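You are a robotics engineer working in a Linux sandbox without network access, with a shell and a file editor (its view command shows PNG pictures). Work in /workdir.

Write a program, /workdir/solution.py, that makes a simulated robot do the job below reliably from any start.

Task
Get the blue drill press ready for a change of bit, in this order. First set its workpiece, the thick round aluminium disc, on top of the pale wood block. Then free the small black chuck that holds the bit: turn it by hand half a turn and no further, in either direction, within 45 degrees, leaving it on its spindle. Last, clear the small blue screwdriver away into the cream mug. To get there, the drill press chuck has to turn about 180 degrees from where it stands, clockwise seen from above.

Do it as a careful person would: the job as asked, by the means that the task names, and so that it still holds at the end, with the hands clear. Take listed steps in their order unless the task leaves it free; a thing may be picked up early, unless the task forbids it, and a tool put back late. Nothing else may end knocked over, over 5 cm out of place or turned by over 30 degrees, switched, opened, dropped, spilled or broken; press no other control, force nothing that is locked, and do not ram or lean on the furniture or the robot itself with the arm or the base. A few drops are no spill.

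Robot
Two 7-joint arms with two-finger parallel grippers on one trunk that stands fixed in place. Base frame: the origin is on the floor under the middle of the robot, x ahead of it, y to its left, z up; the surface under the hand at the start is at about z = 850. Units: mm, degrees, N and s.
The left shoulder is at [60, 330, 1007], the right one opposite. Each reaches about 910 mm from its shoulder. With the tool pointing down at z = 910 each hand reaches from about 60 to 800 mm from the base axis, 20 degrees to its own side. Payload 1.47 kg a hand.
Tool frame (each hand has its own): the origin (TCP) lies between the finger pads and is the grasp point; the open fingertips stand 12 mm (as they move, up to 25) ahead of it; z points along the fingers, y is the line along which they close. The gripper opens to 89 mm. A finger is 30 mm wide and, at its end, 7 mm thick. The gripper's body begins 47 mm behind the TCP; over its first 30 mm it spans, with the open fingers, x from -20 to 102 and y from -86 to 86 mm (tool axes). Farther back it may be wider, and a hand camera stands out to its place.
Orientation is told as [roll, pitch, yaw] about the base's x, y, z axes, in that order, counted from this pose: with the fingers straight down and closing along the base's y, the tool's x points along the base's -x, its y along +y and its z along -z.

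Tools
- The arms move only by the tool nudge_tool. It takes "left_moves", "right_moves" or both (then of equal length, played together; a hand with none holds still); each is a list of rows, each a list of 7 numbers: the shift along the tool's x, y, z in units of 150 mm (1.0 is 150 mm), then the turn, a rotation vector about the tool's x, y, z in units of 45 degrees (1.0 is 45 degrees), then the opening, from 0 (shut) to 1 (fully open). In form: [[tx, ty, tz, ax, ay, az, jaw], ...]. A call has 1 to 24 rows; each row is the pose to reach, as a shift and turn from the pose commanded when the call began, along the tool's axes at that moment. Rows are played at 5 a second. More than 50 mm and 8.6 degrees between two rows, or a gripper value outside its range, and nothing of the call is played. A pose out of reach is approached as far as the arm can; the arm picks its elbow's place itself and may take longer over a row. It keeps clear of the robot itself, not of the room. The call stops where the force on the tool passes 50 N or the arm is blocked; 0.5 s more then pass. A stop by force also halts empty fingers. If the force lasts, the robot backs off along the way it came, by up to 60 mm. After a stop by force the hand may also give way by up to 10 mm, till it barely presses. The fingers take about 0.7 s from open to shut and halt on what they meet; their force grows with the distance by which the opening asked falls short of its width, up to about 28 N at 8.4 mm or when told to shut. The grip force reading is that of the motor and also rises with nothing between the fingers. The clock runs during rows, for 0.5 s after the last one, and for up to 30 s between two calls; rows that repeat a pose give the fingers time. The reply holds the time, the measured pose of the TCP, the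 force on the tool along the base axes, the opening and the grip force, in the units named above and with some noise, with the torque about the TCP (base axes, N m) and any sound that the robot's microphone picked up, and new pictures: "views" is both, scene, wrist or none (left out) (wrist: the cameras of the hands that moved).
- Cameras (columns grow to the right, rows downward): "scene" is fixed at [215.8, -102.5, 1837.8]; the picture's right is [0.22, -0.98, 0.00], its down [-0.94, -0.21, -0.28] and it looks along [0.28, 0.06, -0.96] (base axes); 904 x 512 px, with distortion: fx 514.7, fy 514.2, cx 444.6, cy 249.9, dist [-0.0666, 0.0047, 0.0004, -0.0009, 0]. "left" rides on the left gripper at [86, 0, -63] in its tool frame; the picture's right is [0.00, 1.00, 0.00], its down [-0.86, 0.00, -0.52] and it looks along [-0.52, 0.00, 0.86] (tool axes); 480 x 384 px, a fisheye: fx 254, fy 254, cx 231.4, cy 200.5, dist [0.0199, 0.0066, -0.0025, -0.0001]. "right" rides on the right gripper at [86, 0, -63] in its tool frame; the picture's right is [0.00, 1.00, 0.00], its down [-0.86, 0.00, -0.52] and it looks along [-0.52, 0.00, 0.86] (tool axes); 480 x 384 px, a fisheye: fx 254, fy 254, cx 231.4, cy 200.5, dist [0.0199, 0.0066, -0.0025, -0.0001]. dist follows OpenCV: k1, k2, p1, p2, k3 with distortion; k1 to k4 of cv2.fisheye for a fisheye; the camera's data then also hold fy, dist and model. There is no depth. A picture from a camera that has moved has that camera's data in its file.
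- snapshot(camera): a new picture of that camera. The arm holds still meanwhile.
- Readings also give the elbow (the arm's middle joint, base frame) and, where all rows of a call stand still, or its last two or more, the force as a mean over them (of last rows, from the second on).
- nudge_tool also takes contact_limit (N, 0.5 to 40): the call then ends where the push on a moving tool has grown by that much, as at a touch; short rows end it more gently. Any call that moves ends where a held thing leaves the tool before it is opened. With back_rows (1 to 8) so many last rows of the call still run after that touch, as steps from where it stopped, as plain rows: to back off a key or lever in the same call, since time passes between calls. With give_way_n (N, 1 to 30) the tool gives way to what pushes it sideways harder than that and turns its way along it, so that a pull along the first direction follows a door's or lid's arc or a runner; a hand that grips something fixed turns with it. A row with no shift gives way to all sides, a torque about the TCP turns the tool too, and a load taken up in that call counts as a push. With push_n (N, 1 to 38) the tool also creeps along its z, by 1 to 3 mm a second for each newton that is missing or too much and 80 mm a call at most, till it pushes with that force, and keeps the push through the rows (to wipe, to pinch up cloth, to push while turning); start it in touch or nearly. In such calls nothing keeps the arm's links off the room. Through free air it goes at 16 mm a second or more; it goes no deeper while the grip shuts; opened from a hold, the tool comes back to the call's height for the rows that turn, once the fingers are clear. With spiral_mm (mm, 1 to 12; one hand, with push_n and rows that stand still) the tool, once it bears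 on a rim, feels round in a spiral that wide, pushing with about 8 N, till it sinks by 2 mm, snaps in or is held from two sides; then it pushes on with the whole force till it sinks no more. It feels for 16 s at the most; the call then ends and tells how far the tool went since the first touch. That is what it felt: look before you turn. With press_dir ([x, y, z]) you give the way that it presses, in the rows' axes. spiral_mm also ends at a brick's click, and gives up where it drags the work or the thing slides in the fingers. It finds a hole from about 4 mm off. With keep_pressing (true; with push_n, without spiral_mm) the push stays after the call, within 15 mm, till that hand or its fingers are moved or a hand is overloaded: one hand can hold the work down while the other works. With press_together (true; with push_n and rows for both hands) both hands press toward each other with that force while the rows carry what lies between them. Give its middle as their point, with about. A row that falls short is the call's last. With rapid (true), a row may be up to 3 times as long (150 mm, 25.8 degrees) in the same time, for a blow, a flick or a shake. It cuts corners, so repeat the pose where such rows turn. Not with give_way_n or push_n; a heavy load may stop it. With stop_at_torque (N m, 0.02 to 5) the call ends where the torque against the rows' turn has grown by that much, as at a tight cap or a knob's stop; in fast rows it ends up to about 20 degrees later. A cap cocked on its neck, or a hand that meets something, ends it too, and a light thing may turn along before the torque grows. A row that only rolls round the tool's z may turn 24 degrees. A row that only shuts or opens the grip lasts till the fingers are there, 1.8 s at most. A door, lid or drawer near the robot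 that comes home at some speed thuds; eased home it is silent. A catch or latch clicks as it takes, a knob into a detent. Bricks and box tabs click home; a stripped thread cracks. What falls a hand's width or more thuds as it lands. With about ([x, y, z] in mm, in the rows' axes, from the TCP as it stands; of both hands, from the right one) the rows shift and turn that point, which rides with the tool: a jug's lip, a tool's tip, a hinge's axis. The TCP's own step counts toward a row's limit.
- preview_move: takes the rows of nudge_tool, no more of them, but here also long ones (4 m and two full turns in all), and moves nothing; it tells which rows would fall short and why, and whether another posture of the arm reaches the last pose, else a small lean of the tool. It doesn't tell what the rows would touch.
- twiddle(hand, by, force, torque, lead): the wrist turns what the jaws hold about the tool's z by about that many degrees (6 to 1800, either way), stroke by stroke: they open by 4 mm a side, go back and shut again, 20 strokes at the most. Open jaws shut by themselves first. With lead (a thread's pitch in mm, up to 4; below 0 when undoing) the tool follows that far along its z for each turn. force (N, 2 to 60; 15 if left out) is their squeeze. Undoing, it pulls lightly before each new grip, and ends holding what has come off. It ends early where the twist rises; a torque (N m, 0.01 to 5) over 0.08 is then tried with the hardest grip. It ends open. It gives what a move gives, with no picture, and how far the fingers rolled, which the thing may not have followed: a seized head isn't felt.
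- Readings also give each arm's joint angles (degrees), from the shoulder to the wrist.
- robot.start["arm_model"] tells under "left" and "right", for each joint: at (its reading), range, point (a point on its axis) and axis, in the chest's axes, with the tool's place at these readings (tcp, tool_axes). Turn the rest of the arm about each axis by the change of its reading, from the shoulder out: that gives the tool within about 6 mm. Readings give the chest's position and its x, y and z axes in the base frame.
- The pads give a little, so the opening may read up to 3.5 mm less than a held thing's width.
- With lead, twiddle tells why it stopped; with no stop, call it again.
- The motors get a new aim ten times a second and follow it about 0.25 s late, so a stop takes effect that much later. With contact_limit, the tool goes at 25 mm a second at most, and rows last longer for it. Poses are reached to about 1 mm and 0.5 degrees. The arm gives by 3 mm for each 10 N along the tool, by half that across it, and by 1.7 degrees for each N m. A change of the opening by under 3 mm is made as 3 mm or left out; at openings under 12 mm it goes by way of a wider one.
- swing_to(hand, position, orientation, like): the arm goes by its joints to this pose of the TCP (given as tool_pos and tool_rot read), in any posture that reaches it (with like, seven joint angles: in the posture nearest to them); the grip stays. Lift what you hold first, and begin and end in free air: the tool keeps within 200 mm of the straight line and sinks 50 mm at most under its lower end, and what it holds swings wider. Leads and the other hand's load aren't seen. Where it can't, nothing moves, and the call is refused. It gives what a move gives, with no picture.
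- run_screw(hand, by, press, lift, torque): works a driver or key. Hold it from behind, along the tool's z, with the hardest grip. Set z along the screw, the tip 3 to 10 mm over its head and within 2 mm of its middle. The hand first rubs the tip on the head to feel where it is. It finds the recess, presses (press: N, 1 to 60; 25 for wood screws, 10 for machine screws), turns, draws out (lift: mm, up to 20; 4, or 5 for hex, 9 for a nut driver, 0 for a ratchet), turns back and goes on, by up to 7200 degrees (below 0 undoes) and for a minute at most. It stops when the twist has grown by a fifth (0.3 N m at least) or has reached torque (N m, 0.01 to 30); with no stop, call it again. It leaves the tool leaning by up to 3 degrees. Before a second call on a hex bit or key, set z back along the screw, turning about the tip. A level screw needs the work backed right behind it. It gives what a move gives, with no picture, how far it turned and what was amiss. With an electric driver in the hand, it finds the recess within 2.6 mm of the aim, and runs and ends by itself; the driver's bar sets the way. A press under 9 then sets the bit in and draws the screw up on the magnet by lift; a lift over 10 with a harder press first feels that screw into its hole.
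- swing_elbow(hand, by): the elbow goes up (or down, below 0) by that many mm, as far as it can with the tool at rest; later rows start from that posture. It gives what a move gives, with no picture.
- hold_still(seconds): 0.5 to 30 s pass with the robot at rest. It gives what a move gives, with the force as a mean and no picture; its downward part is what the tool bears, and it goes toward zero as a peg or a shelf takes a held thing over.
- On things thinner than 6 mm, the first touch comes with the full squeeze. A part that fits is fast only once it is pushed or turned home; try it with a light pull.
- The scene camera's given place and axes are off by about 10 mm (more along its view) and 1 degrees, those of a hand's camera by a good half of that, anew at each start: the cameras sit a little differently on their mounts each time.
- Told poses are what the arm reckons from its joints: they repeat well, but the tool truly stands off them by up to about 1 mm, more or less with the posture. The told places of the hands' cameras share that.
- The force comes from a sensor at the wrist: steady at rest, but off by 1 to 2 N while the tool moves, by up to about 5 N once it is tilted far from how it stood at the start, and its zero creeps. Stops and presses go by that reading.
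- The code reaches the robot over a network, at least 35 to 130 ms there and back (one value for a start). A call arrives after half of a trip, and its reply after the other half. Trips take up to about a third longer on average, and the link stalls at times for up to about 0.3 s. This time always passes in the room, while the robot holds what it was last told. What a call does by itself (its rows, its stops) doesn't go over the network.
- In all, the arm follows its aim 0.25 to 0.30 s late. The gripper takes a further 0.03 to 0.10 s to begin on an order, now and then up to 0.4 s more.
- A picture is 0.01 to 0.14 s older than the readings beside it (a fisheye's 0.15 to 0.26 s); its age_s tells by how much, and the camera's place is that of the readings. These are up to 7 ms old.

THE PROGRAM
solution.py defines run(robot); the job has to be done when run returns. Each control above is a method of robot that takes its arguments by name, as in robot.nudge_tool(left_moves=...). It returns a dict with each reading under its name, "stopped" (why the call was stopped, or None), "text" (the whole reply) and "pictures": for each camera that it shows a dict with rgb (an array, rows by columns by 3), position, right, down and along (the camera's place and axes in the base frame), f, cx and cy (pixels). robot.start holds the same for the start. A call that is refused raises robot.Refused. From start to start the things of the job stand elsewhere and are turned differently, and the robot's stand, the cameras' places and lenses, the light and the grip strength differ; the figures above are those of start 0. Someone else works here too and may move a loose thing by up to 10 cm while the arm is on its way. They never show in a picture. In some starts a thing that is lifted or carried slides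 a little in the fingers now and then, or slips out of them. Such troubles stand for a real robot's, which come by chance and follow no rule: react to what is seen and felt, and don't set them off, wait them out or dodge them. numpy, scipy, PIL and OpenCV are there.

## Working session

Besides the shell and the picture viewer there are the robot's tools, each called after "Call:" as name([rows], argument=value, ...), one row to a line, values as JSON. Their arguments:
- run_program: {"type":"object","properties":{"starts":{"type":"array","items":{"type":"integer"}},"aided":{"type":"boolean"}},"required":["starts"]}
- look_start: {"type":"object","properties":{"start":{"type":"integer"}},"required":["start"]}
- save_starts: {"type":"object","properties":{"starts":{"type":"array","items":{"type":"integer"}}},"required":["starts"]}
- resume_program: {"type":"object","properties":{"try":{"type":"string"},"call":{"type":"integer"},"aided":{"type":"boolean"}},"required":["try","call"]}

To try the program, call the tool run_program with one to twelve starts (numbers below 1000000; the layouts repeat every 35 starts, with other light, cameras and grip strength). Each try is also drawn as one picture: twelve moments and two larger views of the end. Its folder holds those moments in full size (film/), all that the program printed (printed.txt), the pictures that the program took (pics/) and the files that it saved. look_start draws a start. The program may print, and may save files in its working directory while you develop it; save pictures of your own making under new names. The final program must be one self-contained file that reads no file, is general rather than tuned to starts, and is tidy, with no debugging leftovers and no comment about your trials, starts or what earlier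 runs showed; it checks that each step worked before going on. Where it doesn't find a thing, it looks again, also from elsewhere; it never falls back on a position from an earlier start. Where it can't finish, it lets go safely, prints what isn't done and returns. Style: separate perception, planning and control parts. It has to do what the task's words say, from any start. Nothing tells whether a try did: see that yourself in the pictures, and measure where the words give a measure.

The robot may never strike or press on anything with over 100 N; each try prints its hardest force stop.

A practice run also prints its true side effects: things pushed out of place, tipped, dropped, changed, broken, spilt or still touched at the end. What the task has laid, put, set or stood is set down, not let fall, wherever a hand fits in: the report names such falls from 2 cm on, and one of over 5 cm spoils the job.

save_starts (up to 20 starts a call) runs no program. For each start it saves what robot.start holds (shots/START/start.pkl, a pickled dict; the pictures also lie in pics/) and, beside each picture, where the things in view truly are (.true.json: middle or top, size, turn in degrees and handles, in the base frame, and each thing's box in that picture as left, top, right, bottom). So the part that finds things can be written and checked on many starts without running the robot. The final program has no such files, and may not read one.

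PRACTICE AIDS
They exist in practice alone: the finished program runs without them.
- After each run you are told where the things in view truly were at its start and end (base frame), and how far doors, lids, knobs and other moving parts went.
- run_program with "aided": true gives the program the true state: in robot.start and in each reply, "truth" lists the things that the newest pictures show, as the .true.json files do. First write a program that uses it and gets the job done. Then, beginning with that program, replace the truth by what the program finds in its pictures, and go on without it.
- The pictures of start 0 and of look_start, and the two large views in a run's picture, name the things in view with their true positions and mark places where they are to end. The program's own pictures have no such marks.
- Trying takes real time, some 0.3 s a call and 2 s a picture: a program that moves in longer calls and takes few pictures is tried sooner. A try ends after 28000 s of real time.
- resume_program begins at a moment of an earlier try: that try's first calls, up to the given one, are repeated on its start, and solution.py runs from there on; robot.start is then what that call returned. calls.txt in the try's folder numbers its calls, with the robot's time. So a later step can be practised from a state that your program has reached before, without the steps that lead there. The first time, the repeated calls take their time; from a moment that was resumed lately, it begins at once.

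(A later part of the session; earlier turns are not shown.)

Call:
run_program(starts=[8,9,10,11,12,13,14,15,16,17,18,19], aided=true)

```text
start 8: the program ran to its end; ended at 232 s after 154 calls; force stops 0; side effects: none; picture: runs/011_start8/film.png
truly, at the start (base frame, mm): aluminium paperweight middle [740.0, -80.0, 897.0], turned 90.0 degrees; wood block middle [589.0, -291.0, 871.0], turned -19.0 degrees; drill press chuck middle [740.0, -80.0, 1002.0], turned to 0.0 degrees (shut 0.0, open 360.0); trimmer screwdriver middle [428.0, -73.0, 856.0], turned -63.0 degrees; mug middle [603.0, 252.0, 897.0], turned 90.0 degrees; drill press power switch middle [688.0, -80.0, 1142.0], turned to -24.0 degrees (shut -24.0, open 24.0); pliers middle [457.0, 282.0, 858.0], turned 95.0 degrees; drill press feed handle middle [702.0, -109.0, 1060.0], slid to -0.0 (shut 0.0, open 52.0); jack adapter middle [629.0, 145.0, 854.0], turned 127.0 degrees; wire offcut middle [501.0, 381.0, 852.0], turned -105.0 degrees
truly, at the end (base frame, mm): aluminium paperweight middle [588.0, -290.0, 905.0], turned 67.0 degrees; wood block middle [589.0, -291.0, 871.0], turned -19.0 degrees; drill press chuck middle [740.0, -80.0, 1002.0], turned to 179.8 degrees (shut 0.0, open 360.0); trimmer screwdriver middle [607.0, 234.0, 907.0], turned -110.0 degrees; mug middle [603.0, 252.0, 897.0], turned 90.0 degrees; duster middle [451.0, 753.0, 851.0], its own corners [[520.0, 678.0, 851.0], [514.0, 826.0, 852.0], [386.0, 825.0, 851.0], [393.0, 677.0, 851.0]], 100% lying open
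truly, parts that move: drill press chuck turns from 0 (shut) to 360 (open) degrees: 0 at the start, 0 to 179.8 on the way, 179.8 at the end; drill press power switch turns from -24 (shut) to 24 (open) degrees: -24 at the start, -24 to -24 on the way, -24 at the end; drill press feed handle slides from 0 (shut) to 52 (open) mm: -0 at the start, -0 to -0 on the way, -0 at the end; hot air stand heat knob turns from 65 (shut) to 205 (open) degrees: 65 at the start, 65 to 65 on the way, 65 at the end; hot air stand power switch turns from -24 (shut) to 24 (open) degrees: -24 at the start, -24 to -24 on the way, -24 at the end; top pedestal drawer slides from 0 (shut) to 455 (open) mm: 0 at the start, 0 to 0 on the way, 0 at the end
Done.

start 9: the program ran to its end; ended at 272 s after 173 calls; force stops 0; side effects: none; picture: runs/011_start9/film.png
truly, at the start (base frame, mm): aluminium paperweight middle [640.0, -80.0, 897.0], turned 90.0 degrees; wood block middle [341.0, -187.0, 871.0], turned -144.0 degrees; drill press chuck middle [640.0, -80.0, 1002.0], turned to 0.0 degrees (shut 0.0, open 360.0); trimmer screwdriver middle [298.0, 46.0, 856.0], turned -107.0 degrees; mug middle [479.0, 308.0, 897.0], turned 15.0 degrees; drill press power switch middle [588.0, -80.0, 1142.0], turned to -24.0 degrees (shut -24.0, open 24.0); drill press feed handle middle [602.0, -110.0, 1060.0], slid to -0.0 (shut 0.0, open 52.0); pliers middle [358.0, 282.0, 858.0], turned 95.0 degrees; jack adapter middle [529.0, 145.0, 854.0], turned 127.0 degrees
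truly, at the end (base frame, mm): aluminium paperweight middle [341.0, -187.0, 905.0], turned 128.0 degrees; wood block middle [341.0, -187.0, 871.0], turned -144.0 degrees; drill press chuck middle [640.0, -80.0, 1002.0], turned to 189.8 degrees (shut 0.0, open 360.0); trimmer screwdriver middle [467.0, 300.0, 907.0], turned -143.0 degrees; mug middle [479.0, 308.0, 897.0], turned 15.0 degrees; duster middle [352.0, 753.0, 851.0], its own corners [[420.0, 678.0, 851.0], [414.0, 826.0, 852.0], [287.0, 825.0, 851.0], [293.0, 677.0, 851.0]], 100% lying open; soldering iron cord middle [489.0, 599.0, 858.0]; soldering iron middle [574.0, 530.0, 895.0], turned 0.0 degrees; wire offcut middle [401.0, 380.0, 852.0], turned -105.0 degrees
truly, parts that move: drill press chuck turns from 0 (shut) to 360 (open) degrees: 0 at the start, 0 to 189.8 on the way, 189.8 at the end; drill press power switch turns from -24 (shut) to 24 (open) degrees: -24 at the start, -24 to -24 on the way, -24 at the end; drill press feed handle slides from 0 (shut) to 52 (open) mm: -0 at the start, -0 to -0 on the way, -0 at the end; hot air stand heat knob turns from 65 (shut) to 205 (open) degrees: 65 at the start, 65 to 65 on the way, 65 at the end; hot air stand power switch turns from -24 (shut) to 24 (open) degrees: -24 at the start, -24 to -24 on the way, -24 at the end; soldering station heat knob turns from 65 (shut) to 205 (open) degrees: 65 at the start, 65 to 65 on the way, 65 at the end
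  moved disc [30.  1.  0.] 61
move_disc: the disc or something near it has moved
Done.

start 10: the program ran to its end; ended at 250 s after 173 calls; force stops 0; side effects: none; picture: runs/011_start10/film.png
truly, at the start (base frame, mm): aluminium paperweight middle [690.0, -30.0, 897.0], turned 90.0 degrees; wood block middle [565.0, -206.0, 871.0], turned 128.0 degrees; drill press chuck middle [690.0, -30.0, 1002.0], turned to 0.0 degrees (shut 0.0, open 360.0); trimmer screwdriver middle [503.0, 29.0, 856.0], turned 55.0 degrees; mug middle [560.0, 312.0, 897.0], turned 168.0 degrees; drill press power switch middle [638.0, -30.0, 1142.0], turned to -24.0 degrees (shut -24.0, open 24.0); drill press feed handle middle [652.0, -59.0, 1060.0], slid to -0.0 (shut 0.0, open 52.0); pliers middle [407.0, 332.0, 858.0], turned 95.0 degrees; jack adapter middle [579.0, 195.0, 854.0], turned 127.0 degrees
truly, at the end (base frame, mm): aluminium paperweight middle [568.0, -207.0, 905.0], turned 90.0 degrees; wood block middle [565.0, -206.0, 871.0], turned 128.0 degrees; drill press chuck middle [690.0, -30.0, 1002.0], turned to 204.8 degrees (shut 0.0, open 360.0); trimmer screwdriver middle [582.0, 307.0, 907.0], turned 109.0 degrees; mug middle [560.0, 312.0, 897.0], turned 168.0 degrees; duster middle [401.0, 803.0, 851.0], its own corners [[470.0, 728.0, 851.0], [464.0, 876.0, 852.0], [336.0, 875.0, 851.0], [342.0, 727.0, 851.0]], 100% lying open
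truly, parts that move: drill press chuck turns from 0 (shut) to 360 (open) degrees: 0 at the start, 0 to 204.8 on the way, 204.8 at the end; drill press power switch turns from -24 (shut) to 24 (open) degrees: -24 at the start, -24 to -24 on the way, -24 at the end; drill press feed handle slides from 0 (shut) to 52 (open) mm: -0 at the start, -0 to -0 on the way, -0 at the end; hot air stand heat knob turns from 65 (shut) to 205 (open) degrees: 65 at the start, 65 to 65 on the way, 65 at the end; hot air stand power switch turns from -24 (shut) to 24 (open) degrees: -24 at the start, -24 to -24 on the way, -24 at the end; soldering station heat knob turns from 65 (shut) to 205 (open) degrees: 65 at the start, 65 to 65 on the way, 65 at the end
  stop 62 ['reach', 'leave'] stopped in row 10 (right hand): the held thing left the tool; the commanded pose is now th
move_disc: the right hand fell 26 mm and 0 degrees short (stopped in row 10 (right hand): the held thing left the tool; the commanded pose is now the measured one)
  stop 63 ['back_out', 'persist'] stopped in row 7 (right hand): the force on the tool changed by as much as was asked; the 
  moved disc [ 6. 19.  2.] 69
move_disc: the disc or something near it has moved
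Done.

start 11: the program ran to its end; ended at 257 s after 169 calls; force stops 0; side effects: none; picture: runs/011_start11/film.png
truly, at the start (base frame, mm): aluminium paperweight middle [690.0, -80.0, 897.0], turned 90.0 degrees; wood block middle [449.0, -117.0, 871.0], turned -72.0 degrees; drill press chuck middle [690.0, -80.0, 1002.0], turned to 0.0 degrees (shut 0.0, open 360.0); trimmer screwdriver middle [591.0, 49.0, 856.0], turned -16.0 degrees; mug middle [568.0, 299.0, 897.0], turned -65.0 degrees; drill press power switch middle [638.0, -80.0, 1142.0], turned to -24.0 degrees (shut -24.0, open 24.0); drill press feed handle middle [652.0, -110.0, 1060.0], slid to -0.0 (shut 0.0, open 52.0); pliers middle [408.0, 282.0, 858.0], turned 95.0 degrees; wire offcut middle [451.0, 380.0, 852.0], turned -105.0 degrees; jack adapter middle [579.0, 145.0, 854.0], turned 127.0 degrees; brass tip cleaner middle [530.0, 440.0, 870.0], turned 90.0 degrees
truly, at the end (base frame, mm): aluminium paperweight middle [449.0, -117.0, 905.0], turned 62.0 degrees; wood block middle [449.0, -117.0, 871.0], turned -72.0 degrees; drill press chuck middle [690.0, -80.0, 1002.0], turned to 184.6 degrees (shut 0.0, open 360.0); trimmer screwdriver middle [563.0, 315.0, 906.0], turned -111.0 degrees; mug middle [568.0, 299.0, 897.0], turned -65.0 degrees; duster middle [402.0, 753.0, 851.0], its own corners [[470.0, 678.0, 851.0], [464.0, 826.0, 852.0], [337.0, 825.0, 851.0], [343.0, 677.0, 851.0]], 100% lying open
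truly, parts that move: drill press chuck turns from 0 (shut) to 360 (open) degrees: 0 at the start, 0 to 184.6 on the way, 184.6 at the end; drill press power switch turns from -24 (shut) to 24 (open) degrees: -24 at the start, -24 to -24 on the way, -24 at the end; drill press feed handle slides from 0 (shut) to 52 (open) mm: -0 at the start, -0 to -0 on the way, -0 at the end; hot air stand heat knob turns from 65 (shut) to 205 (open) degrees: 65 at the start, 65 to 65 on the way, 65 at the end; hot air stand power switch turns from -24 (shut) to 24 (open) degrees: -24 at the start, -24 to -24 on the way, -24 at the end
  stop 66 ['reach', 'leave'] stopped in row 9 (right hand): the held thing left the tool; the commanded pose is now the
move_disc: the right hand fell 39 mm and 0 degrees short (stopped in row 9 (right hand): the held thing left the tool; the commanded pose is now the measured one)
  stop 67 ['back_out', 'persist'] stopped in row 7 (right hand): the force on the tool changed by as much as was asked; the 
Done.

start 12: the program ran to its end; ended at 233 s after 157 calls; force stops 0; side effects: none; picture: runs/011_start12/film.png
truly, at the start (base frame, mm): aluminium paperweight middle [840.0, -80.0, 897.0], turned 90.0 degrees; wood block middle [598.0, -210.0, 871.0], turned 149.0 degrees; drill press chuck middle [840.0, -80.0, 1002.0], turned to 0.0 degrees (shut 0.0, open 360.0); trimmer screwdriver middle [536.0, -39.0, 856.0], turned 10.0 degrees; mug middle [667.0, 262.0, 897.0], turned 92.0 degrees; pliers middle [557.0, 282.0, 858.0], turned 95.0 degrees
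truly, at the end (base frame, mm): aluminium paperweight middle [598.0, -210.0, 905.0], turned 40.0 degrees; wood block middle [598.0, -210.0, 871.0], turned 149.0 degrees; drill press chuck middle [840.0, -80.0, 1002.0], turned to 195.1 degrees (shut 0.0, open 360.0); trimmer screwdriver middle [670.0, 244.0, 906.0], turned 123.0 degrees; mug middle [667.0, 262.0, 897.0], turned 92.0 degrees
truly, parts that move: drill press chuck turns from 0 (shut) to 360 (open) degrees: 0 at the start, 0 to 195.1 on the way, 195.1 at the end; drill press power switch turns from -24 (shut) to 24 (open) degrees: -24 at the start, -24 to -24 on the way, -24 at the end; drill press feed handle slides from 0 (shut) to 52 (open) mm: -0 at the start, -0 to -0 on the way, -0 at the end; hot air stand power switch turns from -24 (shut) to 24 (open) degrees: -24 at the start, -24 to -24 on the way, -24 at the end; hot air stand heat knob turns from 65 (shut) to 205 (open) degrees: 65 at the start, 65 to 65 on the way, 65 at the end
Done.

start 13: the program ran to its end; ended at 251 s after 171 calls; force stops 0; side effects: none; picture: runs/011_start13/film.png
truly, at the start (base frame, mm): aluminium paperweight middle [740.0, -80.0, 897.0], turned 90.0 degrees; wood block middle [451.0, -34.0, 871.0], turned 18.0 degrees; drill press chuck middle [740.0, -80.0, 1002.0], turned to 0.0 degrees (shut 0.0, open 360.0); trimmer screwdriver middle [622.0, 29.0, 856.0], turned -85.0 degrees; mug middle [605.0, 269.0, 897.0], turned 45.0 degrees; drill press power switch middle [688.0, -80.0, 1142.0], turned to -24.0 degrees (shut -24.0, open 24.0); pliers middle [458.0, 282.0, 858.0], turned 95.0 degrees; drill press feed handle middle [702.0, -110.0, 1060.0], slid to -0.0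 (shut 0.0, open 52.0); jack adapter middle [629.0, 145.0, 854.0], turned 127.0 degrees
truly, at the end (base frame, mm): aluminium paperweight middle [452.0, -36.0, 905.0], turned 64.0 degrees; wood block middle [451.0, -34.0, 871.0], turned 18.0 degrees; drill press chuck middle [740.0, -80.0, 1002.0], turned to 179.9 degrees (shut 0.0, open 360.0); trimmer screwdriver middle [590.0, 259.0, 907.0], turned -115.0 degrees; mug middle [605.0, 269.0, 897.0], turned 45.0 degrees; duster middle [452.0, 753.0, 851.0], its own corners [[520.0, 678.0, 851.0], [514.0, 826.0, 852.0], [387.0, 825.0, 851.0], [393.0, 677.0, 851.0]], 100% lying open
truly, parts that move: drill press chuck turns from 0 (shut) to 360 (open) degrees: 0 at the start, -0.1 to 179.9 on the way, 179.9 at the end; drill press power switch turns from -24 (shut) to 24 (open) degrees: -24 at the start, -24 to -24 on the way, -24 at the end; drill press feed handle slides from 0 (shut) to 52 (open) mm: -0 at the start, -0 to -0 on the way, -0 at the end; hot air stand heat knob turns from 65 (shut) to 205 (open) degrees: 65 at the start, 65 to 65 on the way, 65 at the end; hot air stand power switch turns from -24 (shut) to 24 (open) degrees: -24 at the start, -24 to -24 on the way, -24 at the end; soldering station heat knob turns from 65 (shut) to 205 (open) degrees: 65 at the start, 65 to 65 on the way, 65 at the end
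  stop 65 ['reach', 'leave'] stopped in row 9 (right hand): the held thing left the tool; the commanded pose is now the
move_disc: the right hand fell 33 mm and 0 degrees short (stopped in row 9 (right hand): the held thing left the tool; the commanded pose is now the measured one)
  stop 66 ['back_out', 'persist'] stopped in row 7 (right hand): the force on the tool changed by as much as was asked; the 
  moved disc [ 6. 12.  1.] 72
Done.

start 14: the program ran to its end; ended at 230 s after 152 calls; force stops 0; side effects: none; picture: runs/011_start14/film.png
truly, at the start (base frame, mm): aluminium paperweight middle [690.0, -130.0, 897.0], turned 90.0 degrees; wood block middle [434.0, -265.0, 871.0], turned -70.0 degrees; drill press chuck middle [690.0, -130.0, 1002.0], turned to 0.0 degrees (shut 0.0, open 360.0); trimmer screwdriver middle [414.0, -80.0, 856.0], turned -143.0 degrees; mug middle [556.0, 259.0, 897.0], turned -61.0 degrees; drill press power switch middle [639.0, -130.0, 1142.0], turned to -24.0 degrees (shut -24.0, open 24.0); drill press feed handle middle [652.0, -159.0, 1060.0], slid to -0.0 (shut 0.0, open 52.0); pliers middle [407.0, 232.0, 858.0], turned 95.0 degrees
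truly, at the end (base frame, mm): aluminium paperweight middle [434.0, -265.0, 905.0], turned 37.0 degrees; wood block middle [434.0, -265.0, 871.0], turned -70.0 degrees; drill press chuck middle [690.0, -130.0, 1002.0], turned to 190.2 degrees (shut 0.0, open 360.0); trimmer screwdriver middle [553.0, 273.0, 907.0], turned -116.0 degrees; mug middle [556.0, 259.0, 897.0], turned -61.0 degrees; duster middle [401.0, 703.0, 851.0], its own corners [[470.0, 628.0, 851.0], [464.0, 776.0, 852.0], [336.0, 775.0, 851.0], [343.0, 627.0, 851.0]], 100% lying open
truly, parts that move: drill press chuck turns from 0 (shut) to 360 (open) degrees: 0 at the start, 0 to 190.2 on the way, 190.2 at the end; drill press power switch turns from -24 (shut) to 24 (open) degrees: -24 at the start, -24 to -24 on the way, -24 at the end; drill press feed handle slides from 0 (shut) to 52 (open) mm: -0 at the start, -0 to -0 on the way, -0 at the end; soldering station heat knob turns from 65 (shut) to 205 (open) degrees: 65 at the start, 65 to 65 on the way, 65 at the end; hot air stand heat knob turns from 65 (shut) to 205 (open) degrees: 65 at the start, 65 to 65 on the way, 65 at the end; hot air stand power switch turns from -24 (shut) to 24 (open) degrees: -24 at the start, -24 to -24 on the way, -24 at the end; soldering station power switch turns from -24 (shut) to 24 (open) degrees: -24 at the start, -24 to -24 on the way, -24 at the end
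Done.

start 15: the program ran to its end; ended at 276 s after 188 calls; force stops 0; side effects: none; picture: runs/011_start15/film.png
truly, at the start (base frame, mm): aluminium paperweight middle [740.0, 20.0, 897.0], turned 90.0 degrees; wood block middle [483.0, -40.0, 871.0], turned -179.0 degrees; drill press chuck middle [740.0, 20.0, 1002.0], turned to 0.0 degrees (shut 0.0, open 360.0); trimmer screwdriver middle [593.0, -14.0, 856.0], turned 91.0 degrees; mug middle [514.0, 146.0, 897.0], turned -56.0 degrees; drill press power switch middle [688.0, 20.0, 1142.0], turned to -24.0 degrees (shut -24.0, open 24.0); drill press feed handle middle [702.0, -10.0, 1060.0], slid to -0.0 (shut 0.0, open 52.0)
truly, at the end (base frame, mm): aluminium paperweight middle [484.0, -39.0, 905.0], turned 64.0 degrees; wood block middle [483.0, -40.0, 871.0], turned -179.0 degrees; drill press chuck middle [740.0, 20.0, 1002.0], turned to 180.1 degrees (shut 0.0, open 360.0); trimmer screwdriver middle [506.0, 159.0, 906.0], turned -177.0 degrees; mug middle [514.0, 146.0, 897.0], turned -56.0 degrees
truly, parts that move: drill press chuck turns from 0 (shut) to 360 (open) degrees: 0 at the start, -0.3 to 180.1 on the way, 180.1 at the end; drill press power switch turns from -24 (shut) to 24 (open) degrees: -24 at the start, -24 to -24 on the way, -24 at the end; drill press feed handle slides from 0 (shut) to 52 (open) mm: -0 at the start, -0 to -0 on the way, -0 at the end; hot air stand heat knob turns from 65 (shut) to 205 (open) degrees: 65 at the start, 65 to 65 on the way, 65 at the end; hot air stand power switch turns from -24 (shut) to 24 (open) degrees: -24 at the start, -24 to -24 on the way, -24 at the end; top pedestal drawer slides from 0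 (shut) to 455 (open) mm: 0 at the start, 0 to 0 on the way, 0 at the end
Done.

start 16: the program ran to its end; ended at 222 s after 151 calls; force stops 0; side effects: none; picture: runs/011_start16/film.png
truly, at the start (base frame, mm): aluminium paperweight middle [640.0, -180.0, 897.0], turned 90.0 degrees; wood block middle [445.0, -281.0, 871.0], turned -168.0 degrees; drill press chuck middle [640.0, -180.0, 1002.0], turned to 0.0 degrees (shut 0.0, open 360.0); trimmer screwdriver middle [487.0, -124.0, 856.0], turned -47.0 degrees; mug middle [497.0, 161.0, 897.0], turned -152.0 degrees; drill press power switch middle [589.0, -180.0, 1142.0], turned to -24.0 degrees (shut -24.0, open 24.0); pliers middle [357.0, 182.0, 858.0], turned 95.0 degrees; drill press feed handle middle [602.0, -209.0, 1060.0], slid to -0.0 (shut 0.0, open 52.0); jack adapter middle [529.0, 45.0, 854.0], turned 127.0 degrees; wire offcut middle [401.0, 281.0, 852.0], turned -105.0 degrees
truly, at the end (base frame, mm): aluminium paperweight middle [445.0, -281.0, 905.0], turned 46.0 degrees; wood block middle [445.0, -281.0, 871.0], turned -168.0 degrees; drill press chuck middle [640.0, -180.0, 1002.0], turned to 189.7 degrees (shut 0.0, open 360.0); trimmer screwdriver middle [518.0, 171.0, 906.0], turned -90.0 degrees; mug middle [497.0, 161.0, 897.0], turned -152.0 degrees; duster middle [351.0, 653.0, 851.0], its own corners [[420.0, 578.0, 851.0], [414.0, 726.0, 852.0], [286.0, 725.0, 851.0], [293.0, 577.0, 851.0]], 100% lying open; board holder middle [500.0, 660.0, 877.0], turned -90.0 degrees; soldering iron cord middle [489.0, 499.0, 858.0]
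truly, parts that move: drill press chuck turns from 0 (shut) to 360 (open) degrees: 0 at the start, 0 to 189.7 on the way, 189.7 at the end; drill press power switch turns from -24 (shut) to 24 (open) degrees: -24 at the start, -24 to -24 on the way, -24 at the end; drill press feed handle slides from 0 (shut) to 52 (open) mm: -0 at the start, -0 to -0 on the way, -0 at the end; hot air stand heat knob turns from 65 (shut) to 205 (open) degrees: 65 at the start, 65 to 65 on the way, 65 at the end; hot air stand power switch turns from -24 (shut) to 24 (open) degrees: -24 at the start, -24 to -24 on the way, -24 at the end; soldering station heat knob turns from 65 (shut) to 205 (open) degrees: 65 at the start, 65 to 65 on the way, 65 at the end
Done.

start 17: the program ran to its end; ended at 226 s after 154 calls; force stops 0; side effects: none; picture: runs/011_start17/film.png
truly, at the start (base frame, mm): aluminium paperweight middle [740.0, -80.0, 897.0], turned 90.0 degrees; wood block middle [555.0, -286.0, 871.0], turned 26.0 degrees; drill press chuck middle [740.0, -80.0, 1002.0], turned to 0.0 degrees (shut 0.0, open 360.0); trimmer screwdriver middle [421.0, 8.0, 856.0], turned -68.0 degrees; mug middle [584.0, 326.0, 897.0], turned 170.0 degrees; drill press power switch middle [688.0, -80.0, 1142.0], turned to -24.0 degrees (shut -24.0, open 24.0); pliers middle [458.0, 282.0, 858.0], turned 95.0 degrees; drill press feed handle middle [702.0, -110.0, 1060.0], slid to -0.0 (shut 0.0, open 52.0); jack adapter middle [629.0, 145.0, 854.0], turned 127.0 degrees
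truly, at the end (base frame, mm): aluminium paperweight middle [555.0, -286.0, 905.0], turned 60.0 degrees; wood block middle [555.0, -286.0, 871.0], turned 26.0 degrees; drill press chuck middle [740.0, -80.0, 1002.0], turned to 179.9 degrees (shut 0.0, open 360.0); trimmer screwdriver middle [604.0, 323.0, 906.0], turned -134.0 degrees; mug middle [584.0, 326.0, 897.0], turned 170.0 degrees; duster middle [452.0, 753.0, 851.0], its own corners [[520.0, 678.0, 851.0], [514.0, 826.0, 852.0], [387.0, 825.0, 851.0], [393.0, 677.0, 851.0]], 100% lying open
truly, parts that move: drill press chuck turns from 0 (shut) to 360 (open) degrees: 0 at the start, 0 to 179.9 on the way, 179.9 at the end; drill press power switch turns from -24 (shut) to 24 (open) degrees: -24 at the start, -24 to -24 on the way, -24 at the end; drill press feed handle slides from 0 (shut) to 52 (open) mm: -0 at the start, -0 to -0 on the way, -0 at the end; hot air stand heat knob turns from 65 (shut) to 205 (open) degrees: 65 at the start, 65 to 65 on the way, 65 at the end; hot air stand power switch turns from -24 (shut) to 24 (open) degrees: -24 at the start, -24 to -24 on the way, -24 at the end
Done.

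start 18: the program ran to its end; ended at 231 s after 157 calls; force stops 0; side effects: none; picture: runs/011_start18/film.png
truly, at the start (base frame, mm): aluminium paperweight middle [640.0, 20.0, 897.0], turned 90.0 degrees; wood block middle [442.0, -199.0, 871.0], turned 0.0 degrees; drill press chuck middle [640.0, 20.0, 1002.0], turned to 0.0 degrees (shut 0.0, open 360.0); trimmer screwdriver middle [609.0, 170.0, 856.0], turned 53.0 degrees; mug middle [705.0, 183.0, 897.0], turned -91.0 degrees; drill press power switch middle [588.0, 20.0, 1142.0], turned to -24.0 degrees (shut -24.0, open 24.0); drill press feed handle middle [602.0, -10.0, 1060.0], slid to -0.0 (shut 0.0, open 52.0); pliers middle [358.0, 382.0, 858.0], turned 95.0 degrees
truly, at the end (base frame, mm): aluminium paperweight middle [442.0, -199.0, 905.0], turned 50.0 degrees; wood block middle [442.0, -199.0, 871.0], turned 0.0 degrees; drill press chuck middle [640.0, 20.0, 1002.0], turned to 169.6 degrees (shut 0.0, open 360.0); trimmer screwdriver middle [706.0, 203.0, 906.0], turned -148.0 degrees; mug middle [705.0, 183.0, 897.0], turned -91.0 degrees; wire offcut middle [401.0, 480.0, 852.0], turned -105.0 degrees; brass tip cleaner middle [480.0, 540.0, 870.0], turned 90.0 degrees; pliers middle [358.0, 382.0, 858.0], turned 95.0 degrees; soldering iron middle [574.0, 630.0, 895.0], turned 0.0 degrees; soldering iron cord middle [489.0, 699.0, 858.0]
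truly, parts that move: drill press chuck turns from 0 (shut) to 360 (open) degrees: 0 at the start, -10.2 to 169.6 on the way, 169.6 at the end; drill press power switch turns from -24 (shut) to 24 (open) degrees: -24 at the start, -24 to -24 on the way, -24 at the end; drill press feed handle slides from 0 (shut) to 52 (open) mm: -0 at the start, -0 to -0 on the way, -0 at the end; hot air stand heat knob turns from 65 (shut) to 205 (open) degrees: 65 at the start, 65 to 65 on the way, 65 at the end; hot air stand power switch turns from -24 (shut) to 24 (open) degrees: -24 at the start, -24 to -24 on the way, -24 at the end; top pedestal drawer slides from 0 (shut) to 455 (open) mm: 0 at the start, 0 to 0 on the way, 0 at the end
Done.

start 19: the program ran to its end; ended at 243 s after 158 calls; force stops 0; side effects: none; picture: runs/011_start19/film.png
truly, at the start (base frame, mm): aluminium paperweight middle [640.0, -130.0, 897.0], turned 90.0 degrees; wood block middle [434.0, -326.0, 871.0], turned 71.0 degrees; drill press chuck middle [640.0, -130.0, 1002.0], turned to 0.0 degrees (shut 0.0, open 360.0); trimmer screwdriver middle [455.0, -160.0, 856.0], turned -146.0 degrees; mug middle [501.0, 274.0, 897.0], turned 152.0 degrees; drill press power switch middle [589.0, -130.0, 1142.0], turned to -24.0 degrees (shut -24.0, open 24.0); drill press feed handle middle [602.0, -159.0, 1060.0], slid to -0.0 (shut 0.0, open 52.0); pliers middle [357.0, 232.0, 858.0], turned 95.0 degrees; jack adapter middle [529.0, 95.0, 854.0], turned 127.0 degrees; wire offcut middle [401.0, 331.0, 852.0], turned -105.0 degrees
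truly, at the end (base frame, mm): aluminium paperweight middle [434.0, -326.0, 905.0], turned 47.0 degrees; wood block middle [434.0, -326.0, 871.0], turned 71.0 degrees; drill press chuck middle [640.0, -130.0, 1002.0], turned to 190.1 degrees (shut 0.0, open 360.0); trimmer screwdriver middle [513.0, 268.0, 907.0], turned -87.0 degrees; mug middle [501.0, 274.0, 897.0], turned 152.0 degrees; duster middle [351.0, 703.0, 851.0], its own corners [[420.0, 628.0, 851.0], [414.0, 776.0, 852.0], [286.0, 775.0, 851.0], [293.0, 627.0, 851.0]], 100% lying open; soldering iron cord middle [489.0, 549.0, 858.0]; board holder middle [500.0, 710.0, 877.0], turned -90.0 degrees
truly, parts that move: drill press chuck turns from 0 (shut) to 360 (open) degrees: 0 at the start, 0 to 190.1 on the way, 190.1 at the end; drill press power switch turns from -24 (shut) to 24 (open) degrees: -24 at the start, -24 to -24 on the way, -24 at the end; drill press feed handle slides from 0 (shut) to 52 (open) mm: -0 at the start, -0 to -0 on the way, -0 at the end; hot air stand heat knob turns from 65 (shut) to 205 (open) degrees: 65 at the start, 65 to 65 on the way, 65 at the end; hot air stand power switch turns from -24 (shut) to 24 (open) degrees: -24 at the start, -24 to -24 on the way, -24 at the end; soldering station heat knob turns from 65 (shut) to 205 (open) degrees: 65 at the start, 65 to 65 on the way, 65 at the end
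Done.
```

```bash
cd /workdir && wc -l src/*.py dev/*.py && cat src/10_geometry.py src/20_shapes.py
```

```text
  102 src/10_geometry.py
  164 src/20_shapes.py
  125 src/30_robot_model.py
  425 src/50_planning.py
  109 src/60_control.py
  285 src/70_job.py
   35 dev/aided.py
   82 dev/base.py
   48 dev/calib.py
   13 dev/e1.py
   31 dev/e2.py
   16 dev/lib.py
   20 dev/log.py
    9 dev/m1.py
   13 dev/m2.py
   22 dev/m3.py
   48 dev/mock.py
   13 dev/o1.py
   22 dev/p1.py
    9 dev/p2.py
    8 dev/pm.py
    9 dev/sw.py
   11 dev/th.py
   16 dev/tr.py
 1635 total
"""Gets a drill press ready for a change of bit.

Sets the aluminium disc on the wood block, turns the chuck half a turn clockwise and puts the screwdriver into the
mug. The parts: geometry and shapes, perception, planning, control, the job. Units are mm, degrees and N.
"""
import itertools
import warnings
from dataclasses import dataclass, field, replace

import cv2
import numpy as np
from scipy import ndimage
from scipy.optimize import least_squares
from scipy.sparse.csgraph import dijkstra
from scipy.spatial.transform import Rotation

# ======================================================================================================================
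# Geometry
# ======================================================================================================================

HANDS = ("left", "right")
EX, EY, EZ = np.eye(3)
FINGERS_DOWN = np.diag([-1.0, 1.0, -1.0])


class Trouble(Exception):
    """A step did not go as planned."""


def norm(v):
    return np.linalg.norm(v, axis=-1)


def unit(v):
    return v / (norm(v)[..., None] + 1e-12)


def turn(vector):
    """The rotation matrix of a rotation vector in degrees."""
    return Rotation.from_rotvec(np.array(vector, float), degrees=True).as_matrix()


def turn_vector(matrix):
    return Rotation.from_matrix(matrix).as_rotvec(degrees=True)


def frame(position=(0, 0, 0), rotation=np.eye(3)):
    pose = np.eye(4)
    pose[:3, :3], pose[:3, 3] = rotation, position
    return pose


def upright(position, yaw=0.0):
    return frame(position, turn(EZ * yaw))


def yaw_of(pose):
    return np.degrees(np.arctan2(pose[1, 0], pose[0, 0]))


def closing_yaw(tool):
    """The direction, seen from above, of the line along which the fingers close."""
    return np.degrees(np.arctan2(tool[1, 1], tool[0, 1]))


def wrapped(angle, period=360.0):
    return (angle + period / 2) % period - period / 2


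def shifted(pose, by):
    return frame(by) @ pose


def moved(pose, points):
    return points @ pose[:3, :3].T + pose[:3, 3]


def inverse(pose):
    return np.linalg.inv(pose)


def leaning(heading, tilt, spin=0.0):
    """Tool axes with the fingers leaning from straight down towards a heading; with no spin the camera trails."""
    return turn(EZ * heading) @ turn(-EY * tilt) @ FINGERS_DOWN @ turn(EZ * spin)


def gap_between(a, b):
    """Distance and angle between two poses."""
    return norm(a[:3, 3] - b[:3, 3]), norm(turn_vector(a[:3, :3].T @ b[:3, :3]))


def sampled(poses, step, angle):
    """The poses after the first along straight lines through the given ones, at most a step and an angle apart."""
    samples = []
    for a, b in zip(poses, poses[1:]):
        spin = turn_vector(a[:3, :3].T @ b[:3, :3])
        count = max(1, int(np.ceil(max(norm(b[:3, 3] - a[:3, 3]) / step, norm(spin) / angle))))
        for share in np.arange(1, count + 1) / count:
            samples.append(frame(a[:3, 3] + share * (b[:3, 3] - a[:3, 3]), a[:3, :3] @ turn(share * spin)))
    return samples


# ======================================================================================================================
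# Shapes of the things
# ======================================================================================================================

BENCH_Z = 850.0


class Box:
    """A box with rounded edges between two corners."""

    def __init__(self, low, high, rounding=0.0, colour=None):
        self.low, self.high = np.array(low, float), np.array(high, float)
        self.centre, self.core = (self.low + self.high) / 2, (self.high - self.low) / 2 - rounding
        self.rounding, self.colour = rounding, colour

    def distance(self, points):
        out = np.abs(points - self.centre) - self.core
        return norm(np.maximum(out, 0)) + np.minimum(out.max(axis=-1), 0) - self.rounding

    def outline(self, eye, step):
        """Points on the box's silhouette as seen from the eye, and the outward normals there."""
        points, normals = [np.zeros((0, 3))], [np.zeros((0, 3))]
        eye = eye - self.centre
        for (i, j, k), a, b in itertools.product(((0, 1, 2), (1, 2, 0), (2, 0, 1)), (-1, 1), (-1, 1)):
            corner = np.zeros(3)
            corner[j], corner[k] = a * self.core[j], b * self.core[k]
            sight = eye - corner
            if (a * sight[j] > self.rounding) != (b * sight[k] > self.rounding):
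                normal = unit(np.cross(np.eye(3)[i], sight))
                normal *= np.sign(a * normal[j] + b * normal[k])
                along = spread(2 * self.core[i], step)[:, None] * 2 - 1
                points.append(self.centre + corner + normal * self.rounding + along * self.core[i] * np.eye(3)[i])
                normals.append(np.tile(normal, (len(along), 1)))
        return np.concatenate(points), np.concatenate(normals)


class Rod:
    """A cylinder or cone between two points; with a wall it is a cup, open at its end."""

    def __init__(self, start, end, radius, end_radius=None, colour=None, wall=None, floor=0.0):
        self.start, self.end = np.array(start, float), np.array(end, float)
        self.radii = (radius, end_radius or radius)
        self.axis, self.length = unit(self.end - self.start), norm(self.end - self.start)
        self.colour, self.wall, self.floor = colour, wall, floor
        reach = max(self.radii) * np.sqrt(1 - self.axis ** 2)
        self.low, self.high = np.minimum(self.start, self.end) - reach, np.maximum(self.start, self.end) + reach

    def distance(self, points):
        offset = points - self.start
        along = offset @ self.axis
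        radial = np.sqrt(np.maximum((offset * offset).sum(axis=-1) - along ** 2, 0))
        side = radial - np.interp(along, (0, self.length), self.radii)
        if self.wall:
            side = np.maximum(side, np.minimum(-side - self.wall, along - self.floor))
        cap = np.abs(along - self.length / 2) - self.length / 2
        return np.hypot(np.maximum(side, 0), np.maximum(cap, 0)) + np.minimum(np.maximum(side, cap), 0)

    def outline(self, eye, step):
        """Points on both flanks and round both rims, and the outward normals there."""
        u = unit(np.cross(self.axis, eye - self.start))
        v = np.cross(u, self.axis)
        sine = min(0.9, self.radii[0] / abs((eye - self.start) @ v))
        share = spread(self.length, step)[:, None]
        points, normals = [], []
        for side in (-1, 1):
            normal = side * u * np.sqrt(1 - sine ** 2) + v * sine
            points.append(self.start + share * self.length * self.axis + normal * np.interp(share, (0, 1), self.radii))
            normals.append(np.tile(normal, (len(share), 1)))
        for centre, radius, out in ((self.start, self.radii[0], -self.axis), (self.end, self.radii[1], self.axis)):
            angles = 2 * np.pi * spread(2 * np.pi * radius, step)[:, None]
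            radial = u * np.cos(angles) + v * np.sin(angles)
            sight = eye - centre - radius * radial
            facing, open_to_eye = (sight * radial).sum(axis=1) > 0, sight @ out > 0
            seen = facing != open_to_eye if self.colour != "any" else facing | open_to_eye
            points.append((centre + radius * radial)[seen])
            normals.append(unit(radial + out)[seen])
        return np.concatenate(points), np.concatenate(normals)


def spread(length, step):
    count = max(2, round(length / step))
    return (np.arange(count) + 0.5) / count


@dataclass(eq=False)
class Thing:
    name: str
    solids: tuple
    pose: np.ndarray = field(default_factory=frame)

    def at(self, pose):
        return replace(self, pose=pose)

    @property
    def position(self):
        return self.pose[:3, 3]

    def distance(self, points, limit=60.0):
        """Signed distance of points from the thing, cut off at a limit."""
        local = moved(inverse(self.pose), points)
        low = np.min([solid.low for solid in self.solids], axis=0) - limit
        high = np.max([solid.high for solid in self.solids], axis=0) + limit
        near = ((local > low) & (local < high)).all(axis=-1)
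        result = np.full(near.shape, limit)
        if near.any():
            local = local[near]
            result[near] = np.minimum(np.min([solid.distance(local) for solid in self.solids], axis=0), limit)
        return result


PRESS_TABLE = 35.0
CHUCK_TOP, CHUCK_WIDTH, CHUCK_FLAT = 167.0, 22.0, 30.0
DISC_WIDTH, DISC_HEIGHT = 52.0, 24.0
BLOCK_SIZE = np.array([160.0, 60.0, 43.0])
MUG_RADIUS, MUG_HEIGHT, MUG_WALL, MUG_FLOOR = 39.0, 95.0, 4.0, 8.0
HANDLE_LENGTH, HANDLE_WIDTH, SHAFT_LENGTH = 69.0, 11.0, 51.0
DRIVER_TIP = EX * (HANDLE_LENGTH / 2 + SHAFT_LENGTH)

# The origin of the press is on the bench under its spindle, with x towards the column.
PRESS = Thing("drill press", (
    Box((-80, -85, 0), (160, 85, PRESS_TABLE), 6, "teal"),
    Box((-40, -42, 250), (160, 42, 345), 10, "teal"),
    Rod((0, 0, 135), (0, 0, CHUCK_TOP), 6.5, 11, "black"),
    Rod((-88, -75, 190), (-148, -75, 190), 13, colour="red"),
    Rod((0, 0, CHUCK_TOP), (0, 0, 250), 11),
    Rod((0, 0, 84), (0, 0, 135), 2),
    Rod((-15, 0, 190), (-15, -79, 190), 5),
    Rod((-15, -75, 190), (-88, -75, 190), 5),
    Rod((-40, 0, 293), (-60, 0, 293), 9),
    Rod((130, 0, 35), (130, 0, 250), 15),
    Rod((115, 0, 345), (115, 0, 480), 45),
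    Box((-72, -38, 30), (72, -33, 38)),
    Box((-72, 33, 30), (72, 38, 38)),
    Box((-72, -38, 30), (-67, 38, 38)),
    Box((67, -38, 30), (72, 38, 38)),
    Box((-55, -100, 0), (-30, 100, 20)),
    Box((110, -100, 0), (135, 100, 20)),
))
# Spaces in the press's frame that the arms keep out of: behind and above it, and, before they have looked, wherever
# things may stand.
BACKDROP = Thing("backdrop", (Box((130, -1500, 0), (600, 1500, 1200)), Box((40, -1500, 440), (600, 1500, 1200))))
UNSEEN = Thing("unseen", (Box((-380, -600, 0), (300, 900, 110)), Box((-50, -600, 0), (300, 900, 330))))
DISC = Thing("disc", (Rod((0, 0, 0), (0, 0, DISC_HEIGHT), DISC_WIDTH / 2, colour="any"),))
BLOCK = Thing("block", (Box(BLOCK_SIZE * (-0.5, -0.5, 0), BLOCK_SIZE * (0.5, 0.5, 1), 1, "any"),))
# The mug's handle is on its x side.
MUG = Thing("mug", (
    Rod((0, 0, 0), (0, 0, MUG_HEIGHT), MUG_RADIUS, colour="any", wall=MUG_WALL, floor=MUG_FLOOR),
    Box((37, -7, 22), (77, 7, 88), 6),
))
# The screwdriver's origin is the middle of its handle, with x towards the tip.
DRIVER = Thing("screwdriver", (
    Rod(-EX * HANDLE_LENGTH / 2, EX * HANDLE_LENGTH / 2, HANDLE_WIDTH / 2, colour="blue"),
    Rod(EX * HANDLE_LENGTH / 2, DRIVER_TIP, 1.5),
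))

SHAPES = {thing.name: thing for thing in (DISC, BLOCK, MUG, DRIVER)}

# Balls (x, y, z, radius) that fill the things which are carried.
FILLING = {
    DISC.name: np.array([(15 * np.cos(a), 15 * np.sin(a), 12, 10) for a in np.arange(8) * np.pi / 4]),
    DRIVER.name: np.array([(x, 0, 0, 4.5 if x < 30 else 1.5) for x in np.linspace(-28, DRIVER_TIP[0] - 2, 12)]),
}
```

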